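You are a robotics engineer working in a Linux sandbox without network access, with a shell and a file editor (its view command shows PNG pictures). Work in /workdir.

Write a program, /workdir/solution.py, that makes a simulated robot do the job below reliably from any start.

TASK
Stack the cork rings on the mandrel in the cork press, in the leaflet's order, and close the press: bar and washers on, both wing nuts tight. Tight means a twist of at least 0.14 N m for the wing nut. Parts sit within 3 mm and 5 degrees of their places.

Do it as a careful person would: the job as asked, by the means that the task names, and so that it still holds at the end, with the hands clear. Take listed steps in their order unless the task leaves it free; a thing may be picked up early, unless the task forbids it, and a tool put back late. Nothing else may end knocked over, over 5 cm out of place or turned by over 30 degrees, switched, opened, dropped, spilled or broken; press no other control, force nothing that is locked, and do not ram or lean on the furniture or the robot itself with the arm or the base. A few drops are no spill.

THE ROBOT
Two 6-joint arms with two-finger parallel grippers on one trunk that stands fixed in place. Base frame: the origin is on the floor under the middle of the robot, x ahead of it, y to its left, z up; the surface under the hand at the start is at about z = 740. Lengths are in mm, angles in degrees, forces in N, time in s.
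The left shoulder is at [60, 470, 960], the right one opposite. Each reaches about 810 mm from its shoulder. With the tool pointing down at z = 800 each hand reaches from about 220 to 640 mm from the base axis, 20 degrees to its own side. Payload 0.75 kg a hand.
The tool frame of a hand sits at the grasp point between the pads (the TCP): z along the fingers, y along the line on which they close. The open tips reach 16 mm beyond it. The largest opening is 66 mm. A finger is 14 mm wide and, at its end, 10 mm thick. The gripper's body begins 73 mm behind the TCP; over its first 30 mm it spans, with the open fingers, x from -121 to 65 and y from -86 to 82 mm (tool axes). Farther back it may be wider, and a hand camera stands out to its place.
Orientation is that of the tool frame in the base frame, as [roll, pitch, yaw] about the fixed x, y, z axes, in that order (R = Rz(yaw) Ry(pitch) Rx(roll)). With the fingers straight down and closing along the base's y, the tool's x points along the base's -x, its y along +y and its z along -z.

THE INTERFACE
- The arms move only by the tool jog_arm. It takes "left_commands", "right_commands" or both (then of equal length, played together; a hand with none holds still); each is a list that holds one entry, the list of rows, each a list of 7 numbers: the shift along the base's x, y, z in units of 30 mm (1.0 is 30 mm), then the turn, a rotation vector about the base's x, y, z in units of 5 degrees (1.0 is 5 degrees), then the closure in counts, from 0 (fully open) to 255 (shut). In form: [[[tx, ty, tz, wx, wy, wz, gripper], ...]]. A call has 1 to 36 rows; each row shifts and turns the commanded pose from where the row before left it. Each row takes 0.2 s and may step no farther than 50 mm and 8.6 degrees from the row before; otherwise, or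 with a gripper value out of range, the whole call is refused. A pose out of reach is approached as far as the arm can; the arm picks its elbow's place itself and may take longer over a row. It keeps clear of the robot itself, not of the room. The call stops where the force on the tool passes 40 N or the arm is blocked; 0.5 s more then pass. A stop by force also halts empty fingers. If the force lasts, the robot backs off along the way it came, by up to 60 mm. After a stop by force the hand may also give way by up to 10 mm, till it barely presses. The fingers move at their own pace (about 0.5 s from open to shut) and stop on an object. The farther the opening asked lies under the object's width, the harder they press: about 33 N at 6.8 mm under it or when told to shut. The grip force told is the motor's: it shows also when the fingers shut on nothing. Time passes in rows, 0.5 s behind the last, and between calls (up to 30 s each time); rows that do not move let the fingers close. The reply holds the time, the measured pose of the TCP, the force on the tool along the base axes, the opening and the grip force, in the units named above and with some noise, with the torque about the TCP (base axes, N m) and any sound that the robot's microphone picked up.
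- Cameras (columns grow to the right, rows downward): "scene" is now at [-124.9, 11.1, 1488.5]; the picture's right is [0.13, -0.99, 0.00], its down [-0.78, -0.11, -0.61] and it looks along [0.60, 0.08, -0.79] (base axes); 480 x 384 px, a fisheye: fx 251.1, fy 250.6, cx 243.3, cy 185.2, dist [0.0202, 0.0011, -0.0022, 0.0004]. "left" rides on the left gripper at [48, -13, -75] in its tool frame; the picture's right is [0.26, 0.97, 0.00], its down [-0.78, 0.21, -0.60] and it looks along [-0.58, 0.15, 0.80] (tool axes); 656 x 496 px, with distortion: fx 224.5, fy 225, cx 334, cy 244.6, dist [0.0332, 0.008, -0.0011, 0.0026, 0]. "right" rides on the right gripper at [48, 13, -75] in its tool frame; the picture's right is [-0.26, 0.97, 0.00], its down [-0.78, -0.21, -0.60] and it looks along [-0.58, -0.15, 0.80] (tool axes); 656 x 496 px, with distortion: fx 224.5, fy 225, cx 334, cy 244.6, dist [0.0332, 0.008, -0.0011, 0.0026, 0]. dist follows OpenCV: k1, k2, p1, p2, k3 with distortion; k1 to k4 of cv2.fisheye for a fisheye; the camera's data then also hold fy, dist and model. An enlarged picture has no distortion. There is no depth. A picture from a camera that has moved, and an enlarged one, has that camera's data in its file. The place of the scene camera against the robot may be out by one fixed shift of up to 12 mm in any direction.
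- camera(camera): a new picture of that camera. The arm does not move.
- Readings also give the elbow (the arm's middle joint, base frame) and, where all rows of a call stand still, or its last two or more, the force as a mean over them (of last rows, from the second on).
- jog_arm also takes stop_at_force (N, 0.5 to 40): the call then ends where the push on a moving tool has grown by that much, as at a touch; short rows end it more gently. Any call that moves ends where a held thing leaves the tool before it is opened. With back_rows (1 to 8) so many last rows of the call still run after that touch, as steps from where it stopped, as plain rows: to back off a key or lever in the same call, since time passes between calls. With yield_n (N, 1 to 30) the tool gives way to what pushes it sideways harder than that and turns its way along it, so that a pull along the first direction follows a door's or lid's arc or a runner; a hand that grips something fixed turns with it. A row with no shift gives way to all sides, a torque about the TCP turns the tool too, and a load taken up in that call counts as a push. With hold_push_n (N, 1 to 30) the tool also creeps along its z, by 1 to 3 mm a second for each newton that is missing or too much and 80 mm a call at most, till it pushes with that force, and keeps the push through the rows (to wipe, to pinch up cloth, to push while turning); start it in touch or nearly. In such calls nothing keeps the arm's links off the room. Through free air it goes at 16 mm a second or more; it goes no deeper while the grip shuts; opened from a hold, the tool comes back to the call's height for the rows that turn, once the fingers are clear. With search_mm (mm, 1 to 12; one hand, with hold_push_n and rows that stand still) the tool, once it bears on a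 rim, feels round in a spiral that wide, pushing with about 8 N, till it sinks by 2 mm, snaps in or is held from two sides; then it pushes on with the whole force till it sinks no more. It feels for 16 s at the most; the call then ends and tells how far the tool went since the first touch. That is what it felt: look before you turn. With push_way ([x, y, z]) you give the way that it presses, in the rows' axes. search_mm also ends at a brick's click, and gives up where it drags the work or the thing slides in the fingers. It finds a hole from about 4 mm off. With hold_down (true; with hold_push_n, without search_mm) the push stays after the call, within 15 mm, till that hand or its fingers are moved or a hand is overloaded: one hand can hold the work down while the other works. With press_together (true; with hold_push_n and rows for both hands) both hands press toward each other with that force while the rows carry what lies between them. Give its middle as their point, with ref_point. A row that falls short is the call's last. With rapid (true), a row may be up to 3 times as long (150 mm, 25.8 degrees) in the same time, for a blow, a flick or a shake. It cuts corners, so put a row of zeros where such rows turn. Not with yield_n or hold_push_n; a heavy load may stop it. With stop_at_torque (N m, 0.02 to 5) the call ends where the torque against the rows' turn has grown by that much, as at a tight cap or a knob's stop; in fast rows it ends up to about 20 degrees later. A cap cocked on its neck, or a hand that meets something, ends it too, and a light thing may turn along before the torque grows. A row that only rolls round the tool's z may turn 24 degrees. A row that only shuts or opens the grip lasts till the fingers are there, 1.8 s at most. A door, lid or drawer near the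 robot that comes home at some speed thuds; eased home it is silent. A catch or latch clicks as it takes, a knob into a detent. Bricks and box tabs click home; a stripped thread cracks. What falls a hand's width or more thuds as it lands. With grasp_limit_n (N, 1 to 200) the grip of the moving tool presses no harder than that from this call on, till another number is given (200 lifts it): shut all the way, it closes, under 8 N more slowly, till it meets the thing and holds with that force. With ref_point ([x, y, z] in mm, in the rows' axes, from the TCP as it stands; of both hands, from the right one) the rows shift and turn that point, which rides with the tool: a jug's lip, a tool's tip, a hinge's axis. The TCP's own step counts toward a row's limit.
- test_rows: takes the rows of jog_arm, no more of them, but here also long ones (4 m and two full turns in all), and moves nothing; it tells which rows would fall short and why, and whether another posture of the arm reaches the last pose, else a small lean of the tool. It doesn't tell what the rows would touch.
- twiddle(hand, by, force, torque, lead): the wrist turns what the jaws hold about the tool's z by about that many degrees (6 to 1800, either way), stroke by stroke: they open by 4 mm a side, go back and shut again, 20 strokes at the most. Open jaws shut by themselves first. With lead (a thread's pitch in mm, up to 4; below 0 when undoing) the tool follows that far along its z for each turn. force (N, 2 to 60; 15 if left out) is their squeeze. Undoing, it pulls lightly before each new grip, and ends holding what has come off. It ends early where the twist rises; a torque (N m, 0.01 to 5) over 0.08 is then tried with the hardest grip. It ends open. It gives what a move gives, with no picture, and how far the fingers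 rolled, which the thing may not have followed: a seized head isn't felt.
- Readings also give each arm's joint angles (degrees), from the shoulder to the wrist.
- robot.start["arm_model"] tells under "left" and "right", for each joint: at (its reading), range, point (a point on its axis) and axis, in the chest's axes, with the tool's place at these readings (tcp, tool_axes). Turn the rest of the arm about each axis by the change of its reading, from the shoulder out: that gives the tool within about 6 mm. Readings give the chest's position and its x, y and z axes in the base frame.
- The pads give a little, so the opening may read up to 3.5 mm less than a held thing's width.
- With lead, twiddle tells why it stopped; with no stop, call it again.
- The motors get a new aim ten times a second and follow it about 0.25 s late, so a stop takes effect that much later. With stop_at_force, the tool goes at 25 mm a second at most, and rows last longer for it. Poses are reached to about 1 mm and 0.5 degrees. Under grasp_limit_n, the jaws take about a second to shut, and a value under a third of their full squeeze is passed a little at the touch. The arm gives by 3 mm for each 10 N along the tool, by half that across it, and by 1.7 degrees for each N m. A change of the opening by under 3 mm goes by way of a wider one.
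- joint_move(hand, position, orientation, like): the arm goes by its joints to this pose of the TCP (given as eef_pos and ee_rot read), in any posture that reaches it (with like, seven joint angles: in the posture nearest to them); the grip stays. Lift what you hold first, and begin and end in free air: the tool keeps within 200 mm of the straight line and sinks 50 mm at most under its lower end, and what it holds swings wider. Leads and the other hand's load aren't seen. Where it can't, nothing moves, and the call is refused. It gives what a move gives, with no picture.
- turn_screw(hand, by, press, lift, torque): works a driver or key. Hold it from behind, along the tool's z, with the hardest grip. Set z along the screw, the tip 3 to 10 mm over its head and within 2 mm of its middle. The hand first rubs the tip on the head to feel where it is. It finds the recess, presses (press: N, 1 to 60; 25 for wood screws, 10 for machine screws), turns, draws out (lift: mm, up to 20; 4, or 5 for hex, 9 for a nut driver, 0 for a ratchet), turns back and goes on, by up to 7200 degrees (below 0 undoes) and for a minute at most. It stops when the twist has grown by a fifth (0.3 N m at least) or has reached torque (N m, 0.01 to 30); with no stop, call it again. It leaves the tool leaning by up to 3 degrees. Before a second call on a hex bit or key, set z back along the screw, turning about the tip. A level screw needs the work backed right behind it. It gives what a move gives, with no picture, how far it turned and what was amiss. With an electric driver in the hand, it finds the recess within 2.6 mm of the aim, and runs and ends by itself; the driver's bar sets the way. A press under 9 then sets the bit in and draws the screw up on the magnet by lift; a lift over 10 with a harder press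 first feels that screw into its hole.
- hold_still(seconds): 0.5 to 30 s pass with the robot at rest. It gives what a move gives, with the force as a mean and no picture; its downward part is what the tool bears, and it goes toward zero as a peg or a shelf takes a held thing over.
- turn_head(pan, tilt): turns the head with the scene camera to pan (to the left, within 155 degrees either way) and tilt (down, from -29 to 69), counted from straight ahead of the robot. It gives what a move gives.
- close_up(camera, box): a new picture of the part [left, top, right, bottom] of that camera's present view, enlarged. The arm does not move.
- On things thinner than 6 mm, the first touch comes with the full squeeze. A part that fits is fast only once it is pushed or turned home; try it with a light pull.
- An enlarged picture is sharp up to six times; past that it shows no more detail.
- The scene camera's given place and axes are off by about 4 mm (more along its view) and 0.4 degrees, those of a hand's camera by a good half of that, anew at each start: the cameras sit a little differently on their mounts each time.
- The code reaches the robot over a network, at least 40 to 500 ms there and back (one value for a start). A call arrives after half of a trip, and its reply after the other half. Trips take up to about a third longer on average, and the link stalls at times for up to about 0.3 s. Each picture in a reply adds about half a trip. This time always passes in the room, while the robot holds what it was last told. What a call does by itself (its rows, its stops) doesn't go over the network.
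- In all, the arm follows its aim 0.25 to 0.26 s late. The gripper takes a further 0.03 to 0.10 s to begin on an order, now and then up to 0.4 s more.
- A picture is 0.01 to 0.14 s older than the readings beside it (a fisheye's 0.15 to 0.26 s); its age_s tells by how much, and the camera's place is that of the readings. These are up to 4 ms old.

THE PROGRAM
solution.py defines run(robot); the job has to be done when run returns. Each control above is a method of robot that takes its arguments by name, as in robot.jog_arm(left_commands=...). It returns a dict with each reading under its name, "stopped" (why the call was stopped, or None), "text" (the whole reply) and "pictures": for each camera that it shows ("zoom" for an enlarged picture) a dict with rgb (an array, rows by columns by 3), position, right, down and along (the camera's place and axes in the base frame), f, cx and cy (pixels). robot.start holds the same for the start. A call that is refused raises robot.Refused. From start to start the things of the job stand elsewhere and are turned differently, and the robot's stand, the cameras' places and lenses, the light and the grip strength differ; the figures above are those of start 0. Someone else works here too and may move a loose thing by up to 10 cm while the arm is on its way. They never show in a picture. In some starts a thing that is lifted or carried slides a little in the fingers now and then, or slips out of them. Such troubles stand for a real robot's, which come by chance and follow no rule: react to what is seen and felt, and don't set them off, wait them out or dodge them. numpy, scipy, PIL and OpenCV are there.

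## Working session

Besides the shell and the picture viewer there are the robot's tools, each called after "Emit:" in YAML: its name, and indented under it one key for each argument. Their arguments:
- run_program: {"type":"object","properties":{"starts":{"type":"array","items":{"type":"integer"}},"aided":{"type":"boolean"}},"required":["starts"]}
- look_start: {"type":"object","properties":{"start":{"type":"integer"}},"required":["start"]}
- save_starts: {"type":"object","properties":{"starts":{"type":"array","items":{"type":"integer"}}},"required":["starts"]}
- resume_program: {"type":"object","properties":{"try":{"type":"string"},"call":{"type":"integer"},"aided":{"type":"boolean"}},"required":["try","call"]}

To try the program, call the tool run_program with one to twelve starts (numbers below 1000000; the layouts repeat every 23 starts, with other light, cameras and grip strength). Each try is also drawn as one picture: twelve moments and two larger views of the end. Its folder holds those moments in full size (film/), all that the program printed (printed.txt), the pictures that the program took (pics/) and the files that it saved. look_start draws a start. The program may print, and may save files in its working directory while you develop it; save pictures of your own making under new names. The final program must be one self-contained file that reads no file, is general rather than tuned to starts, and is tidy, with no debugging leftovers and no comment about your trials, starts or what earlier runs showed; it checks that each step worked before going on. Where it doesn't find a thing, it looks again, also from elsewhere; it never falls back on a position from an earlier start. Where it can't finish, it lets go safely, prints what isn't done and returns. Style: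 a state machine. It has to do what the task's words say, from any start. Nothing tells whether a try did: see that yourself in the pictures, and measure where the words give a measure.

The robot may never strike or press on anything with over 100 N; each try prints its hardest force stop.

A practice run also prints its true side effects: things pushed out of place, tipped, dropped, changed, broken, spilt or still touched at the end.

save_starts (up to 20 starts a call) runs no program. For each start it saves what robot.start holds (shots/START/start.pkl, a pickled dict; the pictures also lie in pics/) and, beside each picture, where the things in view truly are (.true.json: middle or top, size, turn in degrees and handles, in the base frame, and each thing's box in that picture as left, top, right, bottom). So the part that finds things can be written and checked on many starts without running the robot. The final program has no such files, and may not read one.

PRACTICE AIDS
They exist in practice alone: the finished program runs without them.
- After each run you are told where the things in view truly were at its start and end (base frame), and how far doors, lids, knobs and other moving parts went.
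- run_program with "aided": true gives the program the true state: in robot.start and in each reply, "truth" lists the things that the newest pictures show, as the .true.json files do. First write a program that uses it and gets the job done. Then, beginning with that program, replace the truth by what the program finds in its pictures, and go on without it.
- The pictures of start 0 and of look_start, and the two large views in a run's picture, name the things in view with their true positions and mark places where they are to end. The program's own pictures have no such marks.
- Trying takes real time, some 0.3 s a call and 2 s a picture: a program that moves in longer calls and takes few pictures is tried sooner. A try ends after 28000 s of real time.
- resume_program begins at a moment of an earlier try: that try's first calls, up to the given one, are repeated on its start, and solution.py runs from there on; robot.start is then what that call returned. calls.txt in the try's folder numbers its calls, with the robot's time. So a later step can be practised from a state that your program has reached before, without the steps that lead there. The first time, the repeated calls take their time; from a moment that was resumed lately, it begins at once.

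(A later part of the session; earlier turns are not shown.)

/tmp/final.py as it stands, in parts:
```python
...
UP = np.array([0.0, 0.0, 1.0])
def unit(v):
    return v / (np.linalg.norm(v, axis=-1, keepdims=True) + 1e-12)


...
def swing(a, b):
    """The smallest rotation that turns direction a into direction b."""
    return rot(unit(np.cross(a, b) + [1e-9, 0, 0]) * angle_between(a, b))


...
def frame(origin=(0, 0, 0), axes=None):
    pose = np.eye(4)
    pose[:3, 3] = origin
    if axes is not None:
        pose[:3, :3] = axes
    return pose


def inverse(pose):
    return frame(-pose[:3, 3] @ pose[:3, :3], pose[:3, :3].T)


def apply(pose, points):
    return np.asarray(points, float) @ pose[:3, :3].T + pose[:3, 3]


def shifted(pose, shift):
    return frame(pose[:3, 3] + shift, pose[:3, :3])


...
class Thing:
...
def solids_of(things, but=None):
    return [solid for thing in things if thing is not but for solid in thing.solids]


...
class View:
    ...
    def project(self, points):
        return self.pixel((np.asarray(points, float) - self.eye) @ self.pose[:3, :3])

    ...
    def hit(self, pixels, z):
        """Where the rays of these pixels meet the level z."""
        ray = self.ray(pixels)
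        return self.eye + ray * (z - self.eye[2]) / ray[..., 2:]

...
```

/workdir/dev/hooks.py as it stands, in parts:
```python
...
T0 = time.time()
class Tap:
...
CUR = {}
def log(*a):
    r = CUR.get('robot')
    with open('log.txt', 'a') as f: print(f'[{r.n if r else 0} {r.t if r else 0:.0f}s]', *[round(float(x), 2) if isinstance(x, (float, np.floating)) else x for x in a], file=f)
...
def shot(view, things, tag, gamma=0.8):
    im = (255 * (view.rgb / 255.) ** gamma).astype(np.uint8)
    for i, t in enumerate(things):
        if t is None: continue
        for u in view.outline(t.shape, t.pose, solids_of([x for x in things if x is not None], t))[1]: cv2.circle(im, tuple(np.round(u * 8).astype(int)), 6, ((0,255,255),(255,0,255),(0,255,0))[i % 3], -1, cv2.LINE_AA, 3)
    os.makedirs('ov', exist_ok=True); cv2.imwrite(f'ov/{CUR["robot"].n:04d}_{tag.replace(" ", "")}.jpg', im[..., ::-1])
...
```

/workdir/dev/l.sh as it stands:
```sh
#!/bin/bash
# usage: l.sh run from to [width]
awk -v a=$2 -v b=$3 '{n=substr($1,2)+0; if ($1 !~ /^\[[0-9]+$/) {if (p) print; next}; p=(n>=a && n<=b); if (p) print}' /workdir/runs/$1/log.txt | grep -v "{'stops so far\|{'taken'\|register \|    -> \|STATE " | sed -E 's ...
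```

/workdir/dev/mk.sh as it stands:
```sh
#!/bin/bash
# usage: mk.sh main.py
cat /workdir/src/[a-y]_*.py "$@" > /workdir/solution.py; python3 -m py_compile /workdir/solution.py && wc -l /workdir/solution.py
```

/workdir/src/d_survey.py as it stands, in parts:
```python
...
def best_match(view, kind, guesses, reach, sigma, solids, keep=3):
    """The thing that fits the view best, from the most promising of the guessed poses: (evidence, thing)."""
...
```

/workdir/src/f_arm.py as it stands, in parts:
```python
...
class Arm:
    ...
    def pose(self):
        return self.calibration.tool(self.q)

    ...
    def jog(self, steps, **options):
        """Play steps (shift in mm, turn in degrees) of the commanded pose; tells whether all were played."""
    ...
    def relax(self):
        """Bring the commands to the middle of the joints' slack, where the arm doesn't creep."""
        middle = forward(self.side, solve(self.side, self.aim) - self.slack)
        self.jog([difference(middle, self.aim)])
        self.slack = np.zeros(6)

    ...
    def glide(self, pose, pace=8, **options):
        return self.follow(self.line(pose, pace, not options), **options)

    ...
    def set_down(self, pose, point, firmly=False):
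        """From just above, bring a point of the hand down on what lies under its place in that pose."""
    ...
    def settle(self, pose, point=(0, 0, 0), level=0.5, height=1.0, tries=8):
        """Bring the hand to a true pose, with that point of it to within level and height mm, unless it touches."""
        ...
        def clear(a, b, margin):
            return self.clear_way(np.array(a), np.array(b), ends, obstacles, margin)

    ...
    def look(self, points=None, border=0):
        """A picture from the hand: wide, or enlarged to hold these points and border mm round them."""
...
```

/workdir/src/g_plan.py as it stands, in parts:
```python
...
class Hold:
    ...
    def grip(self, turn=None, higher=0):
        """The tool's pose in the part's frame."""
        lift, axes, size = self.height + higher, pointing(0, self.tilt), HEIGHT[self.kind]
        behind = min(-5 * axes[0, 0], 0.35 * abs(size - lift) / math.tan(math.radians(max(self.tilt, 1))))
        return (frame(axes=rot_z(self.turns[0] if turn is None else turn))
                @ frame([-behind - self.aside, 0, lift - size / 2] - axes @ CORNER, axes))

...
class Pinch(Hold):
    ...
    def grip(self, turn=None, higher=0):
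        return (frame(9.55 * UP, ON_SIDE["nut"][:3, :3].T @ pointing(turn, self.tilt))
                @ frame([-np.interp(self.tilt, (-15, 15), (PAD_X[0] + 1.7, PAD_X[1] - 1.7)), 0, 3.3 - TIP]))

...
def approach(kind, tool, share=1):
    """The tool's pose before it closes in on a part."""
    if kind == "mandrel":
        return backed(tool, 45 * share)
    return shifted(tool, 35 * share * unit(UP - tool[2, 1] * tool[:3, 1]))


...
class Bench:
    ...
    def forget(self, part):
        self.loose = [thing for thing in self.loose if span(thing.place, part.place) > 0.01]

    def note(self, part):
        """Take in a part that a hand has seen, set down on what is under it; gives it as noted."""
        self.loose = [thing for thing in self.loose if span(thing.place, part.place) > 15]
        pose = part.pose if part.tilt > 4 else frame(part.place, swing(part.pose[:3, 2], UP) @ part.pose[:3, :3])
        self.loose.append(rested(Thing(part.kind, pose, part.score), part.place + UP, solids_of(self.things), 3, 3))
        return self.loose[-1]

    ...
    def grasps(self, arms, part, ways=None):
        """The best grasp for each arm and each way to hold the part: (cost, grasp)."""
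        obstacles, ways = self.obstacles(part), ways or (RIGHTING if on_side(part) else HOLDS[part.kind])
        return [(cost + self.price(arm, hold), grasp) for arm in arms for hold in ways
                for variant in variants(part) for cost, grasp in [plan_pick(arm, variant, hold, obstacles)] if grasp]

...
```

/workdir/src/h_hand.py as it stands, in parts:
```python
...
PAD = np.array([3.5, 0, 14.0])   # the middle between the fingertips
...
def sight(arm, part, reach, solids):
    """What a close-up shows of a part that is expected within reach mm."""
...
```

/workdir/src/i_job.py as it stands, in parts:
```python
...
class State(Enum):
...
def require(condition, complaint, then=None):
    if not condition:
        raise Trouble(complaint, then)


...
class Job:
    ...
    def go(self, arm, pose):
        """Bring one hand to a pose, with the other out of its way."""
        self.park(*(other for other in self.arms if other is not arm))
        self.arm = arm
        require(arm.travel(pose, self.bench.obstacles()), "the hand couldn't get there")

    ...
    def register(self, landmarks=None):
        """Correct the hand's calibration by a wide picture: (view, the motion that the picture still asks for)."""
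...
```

Emit:
run_program:
  starts: [71,81,86,80,63,23]

```text
start 71: the program ran to its end; ended at 670 s after 340 calls; force stops 0; side effects: none; picture: runs/036_start71/film.png
truly, at the start (base frame, mm): burl cork ring middle [477.0, 408.0, 754.0], turned -107.0 degrees; burl cork ring middle [463.0, 485.0, 746.0], turned 22.0 degrees; trim cork ring middle [625.0, 294.0, 743.0], turned -129.0 degrees; plain cork ring middle [356.0, 138.0, 746.0], turned -16.0 degrees; plain cork ring middle [339.0, 55.0, 746.0], turned 179.0 degrees; plain cork ring middle [402.0, 242.0, 758.0], turned 161.0 degrees; trim cork ring middle [621.0, 140.0, 743.0], turned 16.0 degrees; plain cork ring middle [367.0, 305.0, 751.0], turned -4.0 degrees; plain cork ring middle [411.0, -68.0, 746.0], turned 48.0 degrees; plain cork ring middle [576.0, 70.0, 746.0], turned -133.0 degrees; trim cork ring middle [488.0, 135.0, 746.0], turned -29.0 degrees; burl cork ring middle [448.0, 182.0, 754.0], turned 168.0 degrees; steel mandrel middle [537.0, -306.0, 836.0], turned 91.0 degrees; press bar middle [420.0, -238.0, 760.0], turned -110.0 degrees; wide washer middle [607.0, -257.0, 741.0], turned 155.0 degrees; wide washer middle [401.0, 27.0, 741.0], turned 37.0 degrees
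truly, at the end (base frame, mm): burl cork ring middle [477.0, 408.0, 754.0], turned -107.0 degrees; burl cork ring middle [463.0, 485.0, 746.0], turned 22.0 degrees; plain cork ring middle [356.0, 138.0, 746.0], turned -16.0 degrees; plain cork ring middle [339.0, 55.0, 746.0], turned 179.0 degrees; plain cork ring middle [402.0, 242.0, 758.0], turned 161.0 degrees; plain cork ring middle [367.0, 305.0, 751.0], turned -4.0 degrees; plain cork ring middle [411.0, -68.0, 746.0], turned 48.0 degrees; plain cork ring middle [576.0, 70.0, 746.0], turned -133.0 degrees; burl cork ring middle [448.0, 182.0, 754.0], turned 168.0 degrees; steel mandrel middle [537.0, -306.0, 836.0], turned 91.0 degrees; press bar middle [420.0, -238.0, 760.0], turned -110.0 degrees; wide washer middle [488.0, -493.0, 741.0], turned 59.0 degrees; wide washer middle [549.0, 468.0, 741.0], turned -119.0 degrees; wing nut middle [566.0, 545.0, 749.0], turned 153.0 degrees; ring board middle [475.0, 290.0, 748.0], turned -90.0 degrees
Not done: mandrel, burl, burl, red, plain, plain, plain, green, plain, plain, plain, red, burl, bar, washer, washer, nut, nut, tightening the wing nuts (the hand couldn't get there).

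start 81: the program ran to its end; ended at 948 s after 477 calls; force stops 0; side effects: none; picture: runs/036_start81/film.png
truly, at the start (base frame, mm): burl cork ring middle [341.0, 321.0, 746.0], turned 152.0 degrees; burl cork ring middle [554.0, 128.0, 746.0], turned -33.0 degrees; trim cork ring middle [368.0, 3.0, 743.0], turned -59.0 degrees; plain cork ring middle [354.0, 140.0, 746.0], turned -20.0 degrees; plain cork ring middle [530.0, 331.0, 759.0], turned 157.0 degrees; plain cork ring middle [581.0, 36.0, 746.0], turned 135.0 degrees; trim cork ring middle [489.0, 243.0, 751.0], turned 100.0 degrees; plain cork ring middle [700.0, 408.0, 746.0], turned 125.0 degrees; plain cork ring middle [436.0, 220.0, 758.0], turned 91.0 degrees; plain cork ring middle [644.0, 210.0, 746.0], turned -170.0 degrees; trim cork ring middle [331.0, 221.0, 743.0], turned 134.0 degrees; burl cork ring middle [329.0, -72.0, 746.0], turned 16.0 degrees; steel mandrel middle [633.0, -313.0, 836.0], turned 85.0 degrees; press bar middle [614.0, -192.0, 763.0], turned -109.0 degrees; wide washer middle [363.0, -388.0, 741.0], turned 40.0 degrees; wide washer middle [549.0, -241.0, 749.0], turned -89.0 degrees
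truly, at the end (base frame, mm): burl cork ring middle [341.0, 321.0, 746.0], turned 152.0 degrees; burl cork ring middle [554.0, 128.0, 746.0], turned -33.0 degrees; trim cork ring middle [368.0, 3.0, 743.0], turned -59.0 degrees; plain cork ring middle [354.0, 140.0, 746.0], turned -20.0 degrees; plain cork ring middle [530.0, 331.0, 759.0], turned 157.0 degrees; plain cork ring middle [581.0, 36.0, 746.0], turned 135.0 degrees; trim cork ring middle [489.0, 243.0, 751.0], turned 100.0 degrees; plain cork ring middle [700.0, 408.0, 746.0], turned 125.0 degrees; plain cork ring middle [436.0, 220.0, 758.0], turned 91.0 degrees; plain cork ring middle [644.0, 210.0, 746.0], turned -170.0 degrees; trim cork ring middle [331.0, 221.0, 743.0], turned 134.0 degrees; burl cork ring middle [329.0, -72.0, 746.0], turned 16.0 degrees; steel mandrel middle [628.0, -316.0, 836.0], turned 85.0 degrees; press bar middle [611.0, -194.0, 763.0], turned -109.0 degrees; wide washer middle [583.0, -461.0, 741.0], turned -29.0 degrees; wide washer middle [616.0, -431.0, 741.0], turned -90.0 degrees
Not done: mandrel, burl, burl, red, plain, plain, plain, green, plain, plain, plain, red, burl, bar, washer, washer, nut, nut, tightening the wing nuts (the nut isn't where it was seen).

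start 86: the program ran to its end; ended at 766 s after 326 calls; force stops 0; side effects: press washer on the floor; picture: runs/036_start86/film.png
truly, at the start (base frame, mm): burl cork ring middle [608.0, 196.0, 746.0], turned 52.0 degrees; burl cork ring middle [321.0, 335.0, 746.0], turned -144.0 degrees; trim cork ring middle [578.0, 363.0, 749.0], turned -82.0 degrees; plain cork ring middle [472.0, 219.0, 750.0], turned 172.0 degrees; plain cork ring middle [339.0, 405.0, 746.0], turned 18.0 degrees; plain cork ring middle [383.0, 217.0, 746.0], turned 121.0 degrees; trim cork ring middle [393.0, 549.0, 743.0], turned 6.0 degrees; plain cork ring middle [649.0, 424.0, 746.0], turned 29.0 degrees; plain cork ring middle [347.0, 67.0, 746.0], turned 94.0 degrees; trim cork ring middle [481.0, 579.0, 743.0], turned 117.0 degrees; burl cork ring middle [486.0, 502.0, 754.0], turned -97.0 degrees; steel mandrel middle [531.0, -186.0, 836.0], turned 85.0 degrees; press bar middle [317.0, -61.0, 747.0], turned -97.0 degrees; wide washer middle [393.0, -95.0, 749.0], turned 63.0 degrees; wide washer middle [358.0, -288.0, 741.0], turned -70.0 degrees; wing nut middle [490.0, -266.0, 749.0], turned -105.0 degrees
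truly, at the end (base frame, mm): burl cork ring middle [608.0, 196.0, 746.0], turned 52.0 degrees; burl cork ring middle [321.0, 335.0, 746.0], turned -144.0 degrees; trim cork ring middle [578.0, 363.0, 749.0], turned -82.0 degrees; plain cork ring middle [472.0, 219.0, 750.0], turned 172.0 degrees; plain cork ring middle [339.0, 405.0, 746.0], turned 18.0 degrees; plain cork ring middle [383.0, 217.0, 746.0], turned 121.0 degrees; trim cork ring middle [393.0, 549.0, 743.0], turned 6.0 degrees; plain cork ring middle [649.0, 424.0, 746.0], turned 29.0 degrees; plain cork ring middle [347.0, 67.0, 746.0], turned 94.0 degrees; plain cork ring middle [614.0, 557.0, 746.0], turned -8.0 degrees; trim cork ring middle [481.0, 579.0, 743.0], turned 117.0 degrees; burl cork ring middle [486.0, 502.0, 754.0], turned -97.0 degrees; steel mandrel middle [531.0, -186.0, 836.0], turned 85.0 degrees; press bar middle [317.0, -61.0, 747.0], turned -97.0 degrees; wide washer middle [132.0, -378.0, 1.0], turned 78.0 degrees; wide washer middle [473.0, -329.0, 741.0], turned -1.0 degrees
Not done: mandrel, burl, burl, red, plain, plain, plain, green, plain, plain, plain, red, burl, bar, washer, washer, nut, nut, tightening the wing nuts (the nut isn't where it was seen).

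start 80: the program ran to its end; ended at 781 s after 387 calls; force stops 0; side effects: none; picture: runs/036_start80/film.png
truly, at the start (base frame, mm): burl cork ring middle [333.0, 289.0, 746.0], turned -20.0 degrees; burl cork ring middle [410.0, 487.0, 754.0], turned 71.0 degrees; trim cork ring middle [474.0, 667.0, 743.0], turned -91.0 degrees; plain cork ring middle [342.0, 608.0, 746.0], turned 19.0 degrees; plain cork ring middle [545.0, 213.0, 746.0], turned -64.0 degrees; plain cork ring middle [646.0, 388.0, 746.0], turned -42.0 degrees; trim cork ring middle [475.0, 438.0, 756.0], turned -100.0 degrees; plain cork ring middle [341.0, 712.0, 746.0], turned 95.0 degrees; plain cork ring middle [311.0, 429.0, 746.0], turned 178.0 degrees; plain cork ring middle [580.0, 274.0, 746.0], turned 170.0 degrees; trim cork ring middle [414.0, 637.0, 743.0], turned -37.0 degrees; burl cork ring middle [539.0, 411.0, 754.0], turned -77.0 degrees; steel mandrel middle [534.0, -134.0, 836.0], turned 90.0 degrees; press bar middle [599.0, -46.0, 752.0], turned 136.0 degrees; wide washer middle [605.0, 183.0, 741.0], turned -19.0 degrees; wide washer middle [419.0, 94.0, 741.0], turned -149.0 degrees
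truly, at the end (base frame, mm): burl cork ring middle [333.0, 289.0, 746.0], turned -20.0 degrees; burl cork ring middle [410.0, 487.0, 754.0], turned 71.0 degrees; trim cork ring middle [474.0, 667.0, 743.0], turned -91.0 degrees; plain cork ring middle [342.0, 608.0, 746.0], turned 19.0 degrees; plain cork ring middle [545.0, 213.0, 746.0], turned -64.0 degrees; plain cork ring middle [646.0, 388.0, 746.0], turned -42.0 degrees; trim cork ring middle [475.0, 438.0, 756.0], turned -100.0 degrees; plain cork ring middle [341.0, 712.0, 746.0], turned 95.0 degrees; plain cork ring middle [311.0, 429.0, 746.0], turned 178.0 degrees; plain cork ring middle [580.0, 274.0, 746.0], turned 170.0 degrees; trim cork ring middle [414.0, 637.0, 743.0], turned -37.0 degrees; burl cork ring middle [539.0, 411.0, 754.0], turned -77.0 degrees; steel mandrel middle [529.0, -135.0, 836.0], turned 90.0 degrees; press bar middle [598.0, -47.0, 752.0], turned 137.0 degrees; wide washer middle [605.0, 183.0, 741.0], turned -19.0 degrees; wide washer middle [619.0, -330.0, 741.0], turned -141.0 degrees
Not done: mandrel, burl, burl, red, plain, plain, plain, green, plain, plain, plain, red, burl, bar, washer, washer, nut, nut, tightening the wing nuts (the washer lies otherwise than it seemed).

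start 63: the program ran to its end; ended at 769 s after 356 calls; force stops 0; side effects: none; picture: runs/036_start63/film.png
truly, at the start (base frame, mm): burl cork ring middle [608.0, 196.0, 746.0], turned 52.0 degrees; burl cork ring middle [321.0, 335.0, 746.0], turned -144.0 degrees; trim cork ring middle [578.0, 362.0, 749.0], turned -82.0 degrees; plain cork ring middle [472.0, 219.0, 750.0], turned 172.0 degrees; plain cork ring middle [339.0, 405.0, 746.0], turned 18.0 degrees; plain cork ring middle [383.0, 217.0, 746.0], turned 121.0 degrees; trim cork ring middle [393.0, 549.0, 743.0], turned 6.0 degrees; plain cork ring middle [649.0, 424.0, 746.0], turned 29.0 degrees; plain cork ring middle [348.0, 67.0, 746.0], turned 94.0 degrees; steel mandrel middle [531.0, -186.0, 836.0], turned 85.0 degrees; press bar middle [317.0, -61.0, 747.0], turned -97.0 degrees; wide washer middle [393.0, -95.0, 749.0], turned 63.0 degrees; wide washer middle [358.0, -288.0, 741.0], turned -70.0 degrees; wing nut middle [489.0, -266.0, 749.0], turned -105.0 degrees; wing nut middle [361.0, 134.0, 749.0], turned 26.0 degrees; hardware board middle [471.0, -111.0, 758.0], turned -95.0 degrees
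truly, at the end (base frame, mm): burl cork ring middle [321.0, 335.0, 746.0], turned -144.0 degrees; trim cork ring middle [578.0, 362.0, 749.0], turned -82.0 degrees; plain cork ring middle [472.0, 219.0, 750.0], turned 172.0 degrees; plain cork ring middle [339.0, 405.0, 746.0], turned 18.0 degrees; plain cork ring middle [383.0, 217.0, 746.0], turned 121.0 degrees; trim cork ring middle [393.0, 549.0, 743.0], turned 6.0 degrees; plain cork ring middle [649.0, 424.0, 746.0], turned 29.0 degrees; plain cork ring middle [348.0, 67.0, 746.0], turned 94.0 degrees; plain cork ring middle [615.0, 557.0, 746.0], turned -8.0 degrees; trim cork ring middle [482.0, 579.0, 743.0], turned 117.0 degrees; burl cork ring middle [486.0, 502.0, 754.0], turned -97.0 degrees; steel mandrel middle [531.0, -186.0, 836.0], turned 85.0 degrees; press bar middle [317.0, -61.0, 747.0], turned -97.0 degrees; wide washer middle [502.0, -420.0, 741.0], turned 130.0 degrees; wing nut middle [664.0, 504.0, 749.0], turned -27.0 degrees; ring board middle [475.0, 390.0, 748.0], turned -90.0 degrees
Not done: mandrel, burl, burl, red, plain, plain, plain, green, plain, plain, plain, red, burl, bar, washer, washer, nut, nut, tightening the wing nuts (the washer lies otherwise than it seemed).

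start 23: the program ran to its end; ended at 851 s after 503 calls; force stops 0; side effects: none; picture: runs/036_start23/film.png
truly, at the start (base frame, mm): burl cork ring middle [622.0, 222.0, 746.0], turned -25.0 degrees; burl cork ring middle [436.0, 211.0, 754.0], turned -26.0 degrees; trim cork ring middle [620.0, 23.0, 743.0], turned 71.0 degrees; plain cork ring middle [480.0, 349.0, 754.0], turned -119.0 degrees; plain cork ring middle [328.0, 322.0, 746.0], turned 160.0 degrees; plain cork ring middle [387.0, 113.0, 746.0], turned 162.0 degrees; trim cork ring middle [307.0, 109.0, 743.0], turned 124.0 degrees; plain cork ring middle [523.0, 285.0, 754.0], turned 92.0 degrees; plain cork ring middle [370.0, 253.0, 753.0], turned 113.0 degrees; plain cork ring middle [596.0, -93.0, 746.0], turned 133.0 degrees; trim cork ring middle [706.0, 246.0, 743.0], turned 91.0 degrees; burl cork ring middle [513.0, 499.0, 746.0], turned 70.0 degrees; steel mandrel middle [499.0, -281.0, 836.0], turned 86.0 degrees; press bar middle [319.0, -30.0, 747.0], turned 57.0 degrees; wide washer middle [475.0, -148.0, 756.0], turned -42.0 degrees; wide washer middle [593.0, -204.0, 741.0], turned -34.0 degrees
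truly, at the end (base frame, mm): burl cork ring middle [622.0, 222.0, 746.0], turned -25.0 degrees; burl cork ring middle [436.0, 211.0, 754.0], turned -26.0 degrees; trim cork ring middle [620.0, 23.0, 743.0], turned 71.0 degrees; plain cork ring middle [480.0, 349.0, 754.0], turned -119.0 degrees; plain cork ring middle [328.0, 322.0, 746.0], turned 160.0 degrees; plain cork ring middle [387.0, 113.0, 746.0], turned 162.0 degrees; trim cork ring middle [307.0, 109.0, 743.0], turned 124.0 degrees; plain cork ring middle [523.0, 285.0, 754.0], turned 92.0 degrees; plain cork ring middle [370.0, 253.0, 753.0], turned 113.0 degrees; plain cork ring middle [596.0, -93.0, 746.0], turned 133.0 degrees; trim cork ring middle [706.0, 246.0, 743.0], turned 91.0 degrees; burl cork ring middle [513.0, 499.0, 746.0], turned 70.0 degrees; steel mandrel middle [499.0, -281.0, 836.0], turned 86.0 degrees; press bar middle [319.0, -30.0, 747.0], turned 57.0 degrees; wide washer middle [475.0, -148.0, 756.0], turned -42.0 degrees; wide washer middle [439.0, -361.0, 741.0], turned 48.0 degrees
Not done: mandrel, burl, burl, red, plain, plain, plain, green, plain, plain, plain, red, burl, bar, washer, washer, nut, nut, tightening the wing nuts (the nut lies otherwise than it seemed).
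```

```bash
cd /workdir; cat > dev/w.sh <<'E'
for f in /workdir/runs/$1_*/log.txt; do awk -v f=$(basename $(dirname $f)|sed 's/.*start//') '/MOVE/{m=$0;d=""} /  down /{d=d" "$NF} /at part/{a=$0} /TROUBLE|thud/{print f,$0} /gripped/&&!/TROUBLE/{gsub(/\[ */,"[",m); sub(/.*MOVE /,"",m); sub(/ to .*/,"",m); sub(/.*at part/,"",a); g=$0; sub(/.*gripped/,"",g); print f,$1,m,"|",a,"|",d,"|",g}' $f; done | sed -E 's/ +/ /g; s/\[ /[/g; s/ washer/ W/; s/ 23.8 0 / /; s/([0-9]{2,3})\.[0-9]* ?([] ])/\1\2/g'
E
sh dev/w.sh 036 | sed -E 's/\| \[([^ ]+ [^ ]+ [^ ]+) [^]]*\]/| \1 b/' | cut -c1-130
```

```text
23 [61 right W [595 -200 741] 2.15 20 lim 200 | 0.1 -0.79 -0.69 b 10 | 10 | 22.7
23 [89 right W [590 -389 741] 0.0 20 lim 12 | -0.11 0.08 -1.48 b 10 | 6.29 10 | 22.4
23 [113 right W [620 -448 741] 0.0 40 lim 200 | 0.88 -0.86 -2.23 b 9.79 | 3.5 9.79 | 22.1
23 [136 right nut [408 41 744] 1.95 40 14 -42 lim 200 | 0.02 0.17 -0.52 b 0.73 | | 14.2
23 [164 right W [681 -448 741] 0.0 20 lim 12 | 0.55 0.45 -1.72 b 8.46 | 5.56 8.46 | 22.4
23 [187 right W [471 -480 741] 0.0 30 lim 200 | 0.69 0.02 -1.21 b 8.18 | 4.95 8.18 | 22.1
23 [210 right W [622 -328 740] 0.0 20 lim 12 | -1.2 -1.05 -1.39 b 7.57 | 7.57 | 22.4
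23 [227 419s] TROUBLE the nut lies otherwise than it seemed
23 [242 right W [535 -511 741] 0.0 20 lim 12 | 0.79 -0.2 0.09 b 9.17 | 9.17 | 22.6
23 [266 right W [623 -450 740] 0.0 0 lim 200 | 0.76 0.18 -0.66 b 12 | 1.62 12 | 0.1
23 [267 478s] TROUBLE the W wasn't gripped
23 [281 right W [622 -450 741] 0.0 20 lim 12 | 0.65 0.08 -1.1 b 8.86 | 8.86 | 22.3
23 [299 522s] TROUBLE the nut lies otherwise than it seemed
23 [313 right W [622 -359 741] 0.0 0 lim 200 | 0.35 0.24 -1.43 b 12 | 6.01 12 | 23.0
23 [336 right nut [594 -416 741] 0.0 30 14 0 lim 200 | 0.97 0.02 0.43 b 0.85 | | 12.6
23 [357 right nut [652 -359 744] 0.0 49 14 15 lim 200 | -0.18 -0.36 -0.36 b 2.55 | | 13.6
23 [377 right nut [590 -329 744] 0.0 15 3.4 15 lim 200 | 0.29 -0.57 -0.24 b 3.31 | | 2.6
23 [397 right nut [622 -420 744] 0.0 10 14 0 lim 200 | -0.1 0.32 0.69 b 3.32 | | 12.9
23 [412 697s] TROUBLE the nut lies otherwise than it seemed
23 [425 right nut [561 -449 741] 0.0 30 14 15 lim 200 | 0.75 0.52 0.08 b -2.92 | | 13.8
23 [450 right nut [591 -390 744] 0.0 10 14 0 lim 200 | 0.49 0.18 -0.71 b -0.1 | | 13.1
23 [469 right nut [592 -449 744] 0.0 0 3.4 0 lim 200 | 0.55 -0.11 -0.23 b -0.93 | | 2.6
23 [490 right nut [500 -449 744] 0.0 15 37 0 lim 200 | -0.35 0.17 0.04 b -0.66 | | 36.5
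63 [62 right W [355 -289 740] 0.5 40 lim 12 | 1.31 0.68 -1.37 b 9.11 | 6.13 9.11 | 22.6
63 [87 right W [391 -95 748] 1.76 20 lim 12 | 0.67 0.23 -1.29 b 10 | 10 | 0.0
63 [88 187s] TROUBLE the W wasn't gripped
63 [97 211s] TROUBLE the W isn't where it was seen
63 [121 left nut [358 133 744] 0.98 0 14 0 lim 200 | -0.27 0.14 -0.17 b 6.14 | | 13.1
63 [151 right W [412 -177 748] 0.92 40 lim 200 | 0.43 0.32 -1.74 b 10 | 2.27 10 | 22.8
63 [175 right W [562 -270 741] 2.25 30 lim 200 | 0.65 -0.56 -0.36 b 7.61 | 7.61 | 0.1
63 [176 393s] TROUBLE the W wasn't gripped
63 [183 403s] TROUBLE the W isn't where it was seen
63 [208 right nut [486 -267 744] 0.81 0 14 0 lim 200 | 0.36 0.34 0.09 b -0.02 | | 12.9
63 [225 498s] TROUBLE the W lies otherwise than it seemed
63 [232 508s] TROUBLE the W lies otherwise than it seemed
63 [243 right nut [560 -300 740] 0.0 15 37 0 lim 200 | -0.18 0.5 0.99 b 3.02 | | 36.0
63 [247 535s] ! jog_arm {'stopped': 'stopped in row 6 (right hand): the held thing left the tool; the commanded pose is now the me
63 [247 535s] TROUBLE the hand couldn't get there
63 [278 right W [518 -389 741] 2.11 40 lim 12 | 0.5 -0.55 -0.95 b 8.31 | 5.97 8.31 | 22.6
63 [306 right W [590 -388 740] 0.0 10 lim 200 | -0.08 0.27 -0.96 b 7.83 | 7.83 | 22.4
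63 [323 676s] TROUBLE the W lies otherwise than it seemed
63 [342 left nut [533 630 744] 1.96 15 3.4 30 lim 200 | -0.39 0.48 -0.07 b -2.89 | | 2.3
71 [57 130s] TROUBLE the W isn't where it was seen
71 [86 left W [386 -29 741] 0.72 10 lim 12 | -0.24 0.19 -0.27 b 15 | 3.08 15 | 22.6
71 [113 left W [593 477 741] 0.0 10 lim 12 | 0.39 0.8 -0.73 b 9.64 | 4.17 9.64 | 22.9
71 [134 left nut [322 -23 744] 2.46 30 14 0 lim 200 | 0.21 0.2 -0.22 b 2.85 | | 12.9
71 [160 left W [530 540 740] 0.0 10 lim 12 | -0.01 -0.69 -0.64 b 7.37 | 7.37 | 22.8
71 [184 left W [531 480 741] 0.0 40 lim 12 | 0.38 -0.12 -1.45 b 8.97 | 4.37 8.97 | 22.3
71 [209 left W [351 -33 740] 0.0 0 lim 200 | -0.91 0.01 0.33 b 16 | 16 | 22.2
71 [233 left nut [311 -118 744] 1.09 43 37 0 lim 200 | 0.82 0.56 -0.29 b 2.75 | | 36.6
71 [261 right W [600 -264 741] 0.45 0 lim 200 | 0.74 -1.11 -0.14 b 17 | 4.19 17 | 22.4
71 [290 right W [501 -478 741] 0.0 40 lim 200 | 1.68 0.47 -0.96 b 9.23 | 5.0 9.23 | 22.0
71 [293 588s] TROUBLE the hand couldn't get there
71 [322 left W [563 479 741] 0.72 10 lim 12 | 1.32 -0.18 0.07 b 9.65 | 5.95 9.65 | 22.7
71 [325 658s] TROUBLE the hand couldn't get there
80 [63 right W [418 94 741] 0.15 30 lim 200 | -0.66 1.75 -1.46 b 9.25 | 9.25 | 22.0
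80 [66 141s] TROUBLE the hand couldn't get there
80 [94 right W [380 122 741] 0.12 30 lim 200 | 0.82 -0.11 -0.88 b 9.99 | 5.22 9.99 | 22.1
80 [120 right W [562 -264 747] 31 20 lim 12 | 0.59 0.55 2.71 b 9.9 | | 0.0
80 [121 279s] TROUBLE the W wasn't gripped
80 [133 right nut [374 -146 751] 1.28 0 14 0 lim 200 | -0.59 0.63 -0.4 b 2.88 | | 13.0
80 [151 330s] TROUBLE the W lies otherwise than it seemed
80 [158 354s] TROUBLE the W lies otherwise than it seemed
80 [173 right W [572 -259 741] 0.0 0 lim 12 | 2.28 0.78 1.28 b 11 | 3.72 11 | 22.6
80 [196 right nut [442 -327 744] 0.0 49 14 -30 lim 200 | -0.32 -0.9 -0.57 b -4.8 | | 12.9
80 [222 right W [382 -328 741] 0.0 20 lim 12 | -0.6 -0.76 -0.02 b 10 | 10 | 22.3
80 [248 right W [500 -240 741] 0.0 10 lim 12 | 0.81 -0.33 -0.59 b 8.79 | 8.79 | 22.6
80 [274 right W [473 -237 740] 0.0 10 lim 12 | 0.51 -0.42 0.52 b 7.84 | 7.84 | 22.7
80 [297 right nut [531 -328 744] 0.0 40 14 0 lim 200 | 0.05 0.65 -0.92 b 2.81 | | 13.0
80 [327 right W [352 -208 740] 0.0 40 lim 12 | -0.51 -0.32 -1.48 b 9.89 | 6.14 9.89 | 22.8
80 [352 right W [564 -239 741] 0.0 40 lim 200 | 1.21 -0.16 0.22 b 10 | 3.2 10 | 22.1
80 [373 right W [591 -238 741] 0.0 30 lim 12 | -0.13 -0.32 -0.58 b 7.59 | 7.59 | 22.4
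81 [63 right W [553 -231 748] 0.54 0 lim 12 | 0.27 0.67 0.38 b 7.67 | 7.67 | 22.6
81 [89 right W [368 -379 740] 0.06 20 lim 200 | 0.8 -0.19 -0.19 b 8.5 | 8.5 | 0.0
81 [90 198s] TROUBLE the W wasn't gripped
81 [96 206s] TROUBLE the W lies otherwise than it seemed
81 [107 right nut [320 -356 744] 0.65 30 3.4 0 lim 200 | 0.13 0.41 -0.05 b 0.75 | | 2.4
81 [131 right W [359 -384 740] 0.0 40 lim 200 | -0.73 -0.09 -1.58 b 9.38 | 9.38 | 22.2
81 [157 right W [503 -388 741] 0.0 40 lim 12 | 0.09 -0.1 -1.98 b 8.4 | 3.21 8.4 | 22.8
81 [181 right W [623 -482 741] 0.0 20 lim 200 | 1.64 0.1 -0.5 b 7.04 | 6.35 7.04 | 22.4
81 [184 371s] TROUBLE the hand couldn't get there
81 [209 right nut [409 -149 744] 1.27 0 37 0 lim 200 | 0.19 -0.37 -0.51 b -1.2 | | 0.1
81 [210 434s] TROUBLE the nut wasn't gripped
81 [228 right W [556 -363 741] 1.41 0 lim 12 | 1.33 0.01 0.64 b 7.84 | 7.84 | 22.7
81 [252 right W [381 -238 740] 0.0 0 lim 12 | 0.72 0.23 1.07 b 8.31 | 8.31 | 22.8
81 [276 right W [621 -421 741] 0.41 20 lim 200 | 0.88 -1.32 -0.18 b 9.2 | 9.2 | 22.6
81 [306 right nut [415 -64 749] 123 -38 37 0 lim 200 | 0.49 0.11 0.5 b 7.17 | 5.92 7.17 | 36.6
81 [335 right W [561 -510 740] 0.0 30 lim 200 | 0.48 -0.75 -1.12 b 10 | 6.54 10 | 22.3
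81 [362 right W [621 -510 741] 0.0 30 lim 12 | 0.98 -0.8 -0.94 b 9.56 | 4.08 9.56 | 22.6
81 [389 right W [409 -269 741] 0.0 20 lim 12 | 0.6 -0.61 -0.05 b 8.39 | 8.39 | 22.8
81 [408 781s] TROUBLE the nut isn't where it was seen
81 [435 right W [649 -483 740] 0.33 40 lim 12 | 0.77 -0.02 -2.42 b 9.89 | 3.6 9.89 | 22.6
81 [464 right W [679 -421 740] 0.25 20 lim 12 | 0.23 -0.45 -1.1 b 10 | 3.75 10 | 22.6
86 [65 right W [357 -287 741] 0.64 20 lim 200 | 0.72 2.59 0.53 b 9.03 | 9.03 | 22.3
86 [84 182s] TROUBLE the W isn't where it was seen
86 [111 right W [593 -390 741] 0.83 40 lim 200 | -0.52 -0.28 -1.66 b 9.54 | 6.15 9.54 | 0.0
86 [112 261s] TROUBLE the W wasn't gripped
86 [125 right nut [360 134 744] 2.4 30 3.4 15 lim 200 | 0.17 0.46 -0.17 b -0.51 | | 2.5
86 [155 right W [453 -167 748] 0.31 20 lim 200 | 0.35 0.52 -0.31 b 9.43 | 6.76 9.43 | 21.6
86 [156 372s] ! jog_arm {'stopped': 'stopped in row 3 (right hand): the held thing left the tool; the commanded pose is now the me
86 [157 374s] TROUBLE the W wasn't gripped
86 [165 386s] TROUBLE the W isn't where it was seen
86 [184 453s] TROUBLE the W isn't where it was seen
86 [212 right nut [622 -238 744] 0.32 15 37 0 lim 200 | 0.91 0.35 -0.44 b -0.11 | | 0.0
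86 [213 533s] TROUBLE the nut wasn't gripped
86 [230 right W [683 -474 741] 0.79 20 lim 200 | 0.5 -0.15 -0.65 b 8.96 | 3.73 8.96 | 22.0
86 [259 right W [622 -328 741] 0.0 10 lim 12 | 0. -0.12 -1.56 b 8.46 | 8.46 | 0.0
86 [260 604s] TROUBLE the W wasn't gripped
86 [278 right W [622 -329 740] 0.0 30 lim 12 | -0.63 -0.69 -0.74 b 8.11 | 5.99 8.11 | 0.0
86 [279 636s] TROUBLE the W wasn't gripped
86 [286 646s] TROUBLE the nut isn't where it was seen
86 [313 right W [624 -327 741] 0.77 0 lim 12 | 1.02 -0.46 0.71 b 12 | 5.09 12 | 22.9
```

```bash
cd /workdir; ls runs/036_start86 | head -20; sed -n 255,262p runs/036_start86/calls.txt; dev/l.sh 036_start86 246 280 170;  dev/l.sh 036_start71 288 296 200; dev/l.sh 036_start80 62 70 200
```

```text
calls.txt
ck
film
film.png
leads.txt
log.txt
ov
pics
printed.txt
solution.py
255 594.7 s jog_arm
256 596.0 s jog_arm
257 598.2 s jog_arm
258 599.2 s jog_arm
259 602.7 s jog_arm
260 604.5 s jog_arm
261 606.4 s jog_arm
262 608.3 s jog_arm
246 sight washer 0.8 [0.27 -0.23 -0.28 -0.04 -0.28 -0.] [622.32 -329.12 740.78] 0.28
248 sight washer 0.67 [0.16 0.52 1.01 -0.11 0.3 -0.] [622.48 -328.6 741.79] 0.15
257 down [0. -0.12 -1.56] 8.46
257 at part [0. -0.12 -1.56 0.08 0.08 0.08] 8.46
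259 gripped 0.0
260 TROUBLE the washer wasn't gripped
262 MOVE right washer [622.32 -329.12 740.78] 0.0 30 23.8 0 lim 12 to [620. -330. 741.]
267 sight washer 0.63 [1.78 1.27 0.27 0.03 -0.41 -0.] [624.1 -327.85 741.05] 0.41
269 sight washer 0.63 [-1.14 -0.51 -0.77 -0.03 0.49 0.] [622.96 -328.36 740.28] 0.08
275 down [-0.23 -0.66 0.26] 5.99
276 down [-0.63 -0.69 -0.74] 8.11
276 at part [-0.63 -0.69 -0.74 0.21 -0.43 -0.73] 8.11
278 gripped 0.0
279 TROUBLE the washer wasn't gripped
288 down [1.68 0.47 -0.96] 9.23
288 at part [1.68 0.47 -0.96 0.15 -0.12 0.67] 9.23
290 gripped 22.0
292 inspect 0.83 [-0.49 -0.17 0.49 -0.19 0.22 0.15] 22.0
293 ! jog_arm {'stopped': 'stopped in row 13 (right hand): the held thing left the tool; the commanded pose is now the measured one', 'stopped in row 13 (right hand)': 'the held thing left the tool; t
293 TROUBLE the hand couldn't get there
296 anchored True [-0.15 -1.12 -0.19 -0.55 -0.1 0.4]
63 gripped 22.0
65 inspect 0.74 [1.23 -0.04 -0.61 -0.49 0.41 0.28] 22.0
66 ! jog_arm {'stopped': 'stopped in row 6 (right hand): the held thing left the tool; the commanded pose is now the measured one', 'stopped in row 6 (right hand)': 'the held thing left the tool; the 
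66 TROUBLE the hand couldn't get there
69 anchored True [-0.05 -2.18 -0.51 -0.21 -0.12 0.19]
```

```bash
cd /workdir; for f in runs/03[35]_*/log.txt; do awk -v f=$(basename $(dirname $f)) 'BEGIN{printf "%s: ",f} /MOVE/{k=substr($5,1,2)} /gripped/&&!/TROUBLE/{first=1} /left the tool/{if(first) printf "%s:SLIP ",k; first=0} /inspect/&&first{first=0; s=$0; sub(/.*inspect [^[]*\[ */,"",s); sub(/\].*/,"",s); split(s,a," +"); printf "%s:%.0f,%.0f,%.0f ",k,a[1],a[3],a[5]} END{print ""}' $f | sed 's/-0,/0,/g; s/,-0 /,0 /g'; done
```

```text
033_start51: ma:0,0,0 bu:2,3,0 bu:-1,1,0 re:-1,0,0 re:-1,0,0 pl:0,0,0 pl:0,0,0 pl:0,0,0 pl:0,0,0 gr:0,0,0 pl:0,0,0 pl:-1,-1,0 pl:-2,-1,0 pl:0,0,0 pl:0,0,0 re:0,0,1 bu:-1,0,0 ba:1,3,1 wa:0,1,-1 wa:-1,0,1 nu:0,0,0 
033_start57: ma:0,1,0 
033_start58: ma:1,1,0 bu:-1,0,0 bu:-1,0,0 re:-2,1,0 pl:0,0,0 pl:0,-1,0 pl:-1,0,0 gr:0,0,0 pl:1,0,0 pl:0,0,1 pl:-2,-1,0 re:-1,-1,0 bu:0,0,0 ba:-1,0,0 
033_start63: ma:1,1,0 bu:0,0,0 bu:0,0,1 re:-3,1,-3 pl:0,-1,0 pl:0,0,0 pl:1,1,0 gr:-1,0,0 pl:1,0,0 pl:0,0,0 pl:-1,1,0 re:0,2,0 bu:-1,0,0 ba:0,0,0 wa:1,-1,1 wa:SLIP wa:1,-1,1 wa:1,0,1 wa:SLIP 
033_start65: ma:0,0,0 bu:-2,-2,2 bu:0,0,0 bu:0,1,0 re:-1,0,-1 pl:-1,-1,0 pl:1,0,0 pl:0,0,0 pl:1,0,-1 gr:1,-1,-6 gr:-5,1,-2 pl:0,1,0 pl:0,0,0 pl:0,0,0 re:0,0,0 bu:0,3,0 ba:0,0,0 wa:0,0,0 wa:-1,-1,1 nu:0,1,-1 nu:0,0,2 
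033_start67: ma:1,1,0 
035_start71: ma:1,0,0 bu:-1,0,0 bu:0,0,0 re:0,0,0 pl:0,0,0 pl:-1,0,0 pl:0,0,0 gr:-1,-1,0 pl:0,-1,0 pl:-1,0,-1 pl:0,0,0 re:-2,0,0 bu:0,0,0 ba:SLIP ba:-1,0,0 wa:0,1,-3 
035_start74: ma:2,2,0 bu:0,0,0 bu:0,1,0 re:0,-1,0 re:-1,-1,0 pl:0,-1,0 pl:-1,0,0 pl:0,-1,0 pl:0,0,0 gr:1,0,0 pl:0,0,0 pl:0,0,0 pl:0,0,0 pl:0,0,0 pl:-2,1,-1 re:0,0,0 bu:0,0,0 ba:0,-1,1 wa:0,0,0 wa:-1,-1,3 nu:0,2,0 nu:-1,0,-7 
035_start80: ma:-3,-1,0 ma:0,0,0 bu:0,0,0 bu:0,0,0 re:0,0,0 pl:0,0,0 pl:-1,-1,0 pl:0,-1,0 gr:0,0,-1 pl:1,1,0 pl:-1,0,0 pl:0,0,0 re:0,0,0 bu:0,-1,0 ba:0,1,0 wa:0,1,-1 wa:SLIP wa:1,-1,0 nu:0,0,0 nu:0,-1,-1 nu:-1,0,0 
035_start81: ma:1,1,0 bu:0,0,0 bu:0,-1,0 re:-1,1,0 pl:0,0,0 pl:-1,0,0 pl:0,0,0 gr:0,-1,1 pl:-1,-1,0 pl:0,0,-2 pl:-1,0,0 re:1,0,0 bu:-1,0,0 ba:0,0,0 wa:0,-1,3 wa:-2,0,0 wa:2,-1,0 
035_start86: ma:2,1,0 bu:-1,0,0 bu:0,-1,0 re:0,0,0 pl:0,0,0 pl:0,0,0 pl:0,0,0 gr:0,-1,0 pl:0,-1,0 pl:0,-1,0 pl:0,0,0 re:0,0,0 bu:0,-1,0 ba:0,0,0 wa:2,-1,-1 wa:0,-1,1 wa:-2,0,0 
035_start90: ma:1,1,0 bu:0,0,0 bu:1,0,0 bu:-1,-1,0 bu:0,0,0 re:-1,0,0 pl:0,0,0 pl:-2,-2,-1 pl:-1,-1,0 pl:0,-1,0 gr:0,0,0 gr:0,0,0 pl:0,0,0 pl:1,0,0 pl:0,0,0 pl:0,0,0 re:-1,0,0 bu:0,0,0 ba:0,0,0 ba:0,-1,0 wa:0,0,1 wa:1,0,-1 
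```

```bash
cd /workdir/dev
cat > t6.py <<'E'
import random
def rel(arm,part,tag):
    view=arm.look([part.place],17)
    f=best_match(view,'washer',[part.pose],4,[3,3,2,1.5,1.5,6],())[1]; shot(view,[f],tag)
    P=arm.pose; c=apply(P,[8.3,0,16]); fw=unit(-P[:3,0]*[1,1,0]); sd=np.cross(UP,fw)
    top=apply(f.pose,[0,0,1.0]); hit=view.hit(view.project(top),c[2]+2)
    return f,np.array([(hit-c)@fw,(hit-c)@sd,(top-c)@fw,(top-c)[2]-2,f.tilt,f.score])
class TJob(Job):
    n=0; want='washer'; ready=False
    def choose(self):
        b=self.bench; self.efforts=0; b.failures.clear()
        if time.time()-T0>1150: return State.FINISH
        parts=[p for p in b.loose if p.kind=='washer' and p.tilt<5]
        if not parts: return State.FINISH
        ways=[(c,g) for p in parts for c,g in b.grasps(self.arms,p) if c-g.hold.price<2.5]
        if not ways: return State.FINISH
        mine=[g for g in ways if g[1].arm is self.arm]
        c,move=random.choice(mine or ways); arm=move.arm; self.move=move
        arm.grip(move.opening); self.go(arm,approach('washer',move.tool(move.part))); self.register()
        b.forget(move.part); part=sight(arm,move.part,12,solids_of(b.things))
        require(part.score>.4,'lost',State.SEARCH)
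        arm.glide(approach('washer',move.tool(part),.25))
        for k in range(4):
            part=sight(arm,part,8,solids_of(b.things)); require(part.score>.4,'lost',State.SEARCH)
            part=Thing('washer',frame(part.place,swing(part.pose[:3,2],UP)@part.pose[:3,:3]))
            tool=move.tool(part); off=random.uniform(-3.5,3.5); keep=random.choice([0,1]); lim=random.choice([6,12])
            tool=shifted(tool,off*unit(-tool[:3,0]*[1,1,0]))
            arm.settle(shifted(tool,2*UP),PAD,.8,2); arm.set_down(tool,PAD,True); b0=arm.bearing; z0=arm.pose[2,3]
            if not keep: arm.relax()
            z1=arm.pose[2,3]; f,m=rel(arm,part,'down'); roll=np.degrees(arm.pose[2,1]); b1=arm.bearing
            arm.closure=255; arm.jog([np.zeros(6)]*8,grasp_limit_n=lim); o1=arm.opening; z2=arm.pose[2,3]; o2=-1; m2=np.zeros(6)
            if keep: arm.relax()
            if o1>20:
                here=arm.pose; arm.glide(shifted(here,7*UP),3)
                arm.jog([np.array([s*6.,s*4,0,0,0,0]) for s in (1,1,-1,-1,-1,-1,1,1)*3]); o2=arm.opening
                if o2>20: m2=rel(arm,Thing('washer',arm.pose@inverse(here)@f.pose),'up')[1]
                arm.glide(shifted(here,1.5*UP),3)
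            log('RES',arm.side,move.hold.tilt,'keep',keep,'lim',lim,'off',off,'b',b0,b1,'dz',z1-z0,z2-z0,'roll',roll,'m',m,'o',o1,o2,'m2',m2)
            arm.grip(move.opening); arm.glide(approach('washer',move.tool(part),.3))
        part=sight(arm,part,10,solids_of(b.things)); require(part.score>.4,'lost',State.SEARCH); b.note(part)
        return State.CHOOSE
    def sweep(self): return State.CHOOSE
def run(robot):
    CUR['limit'] = 1400
    robot = CUR['robot'] = Tap(robot); job = TJob(robot)
    try: job.run()
    except Exception: log(traceback.format_exc()); print('CRASH')
    print('.')
Job.undone=lambda s:''
E
cd ..; dev/mk.sh dev/hooks.py dev/t6.py
```

```text
2923 /workdir/solution.py
```

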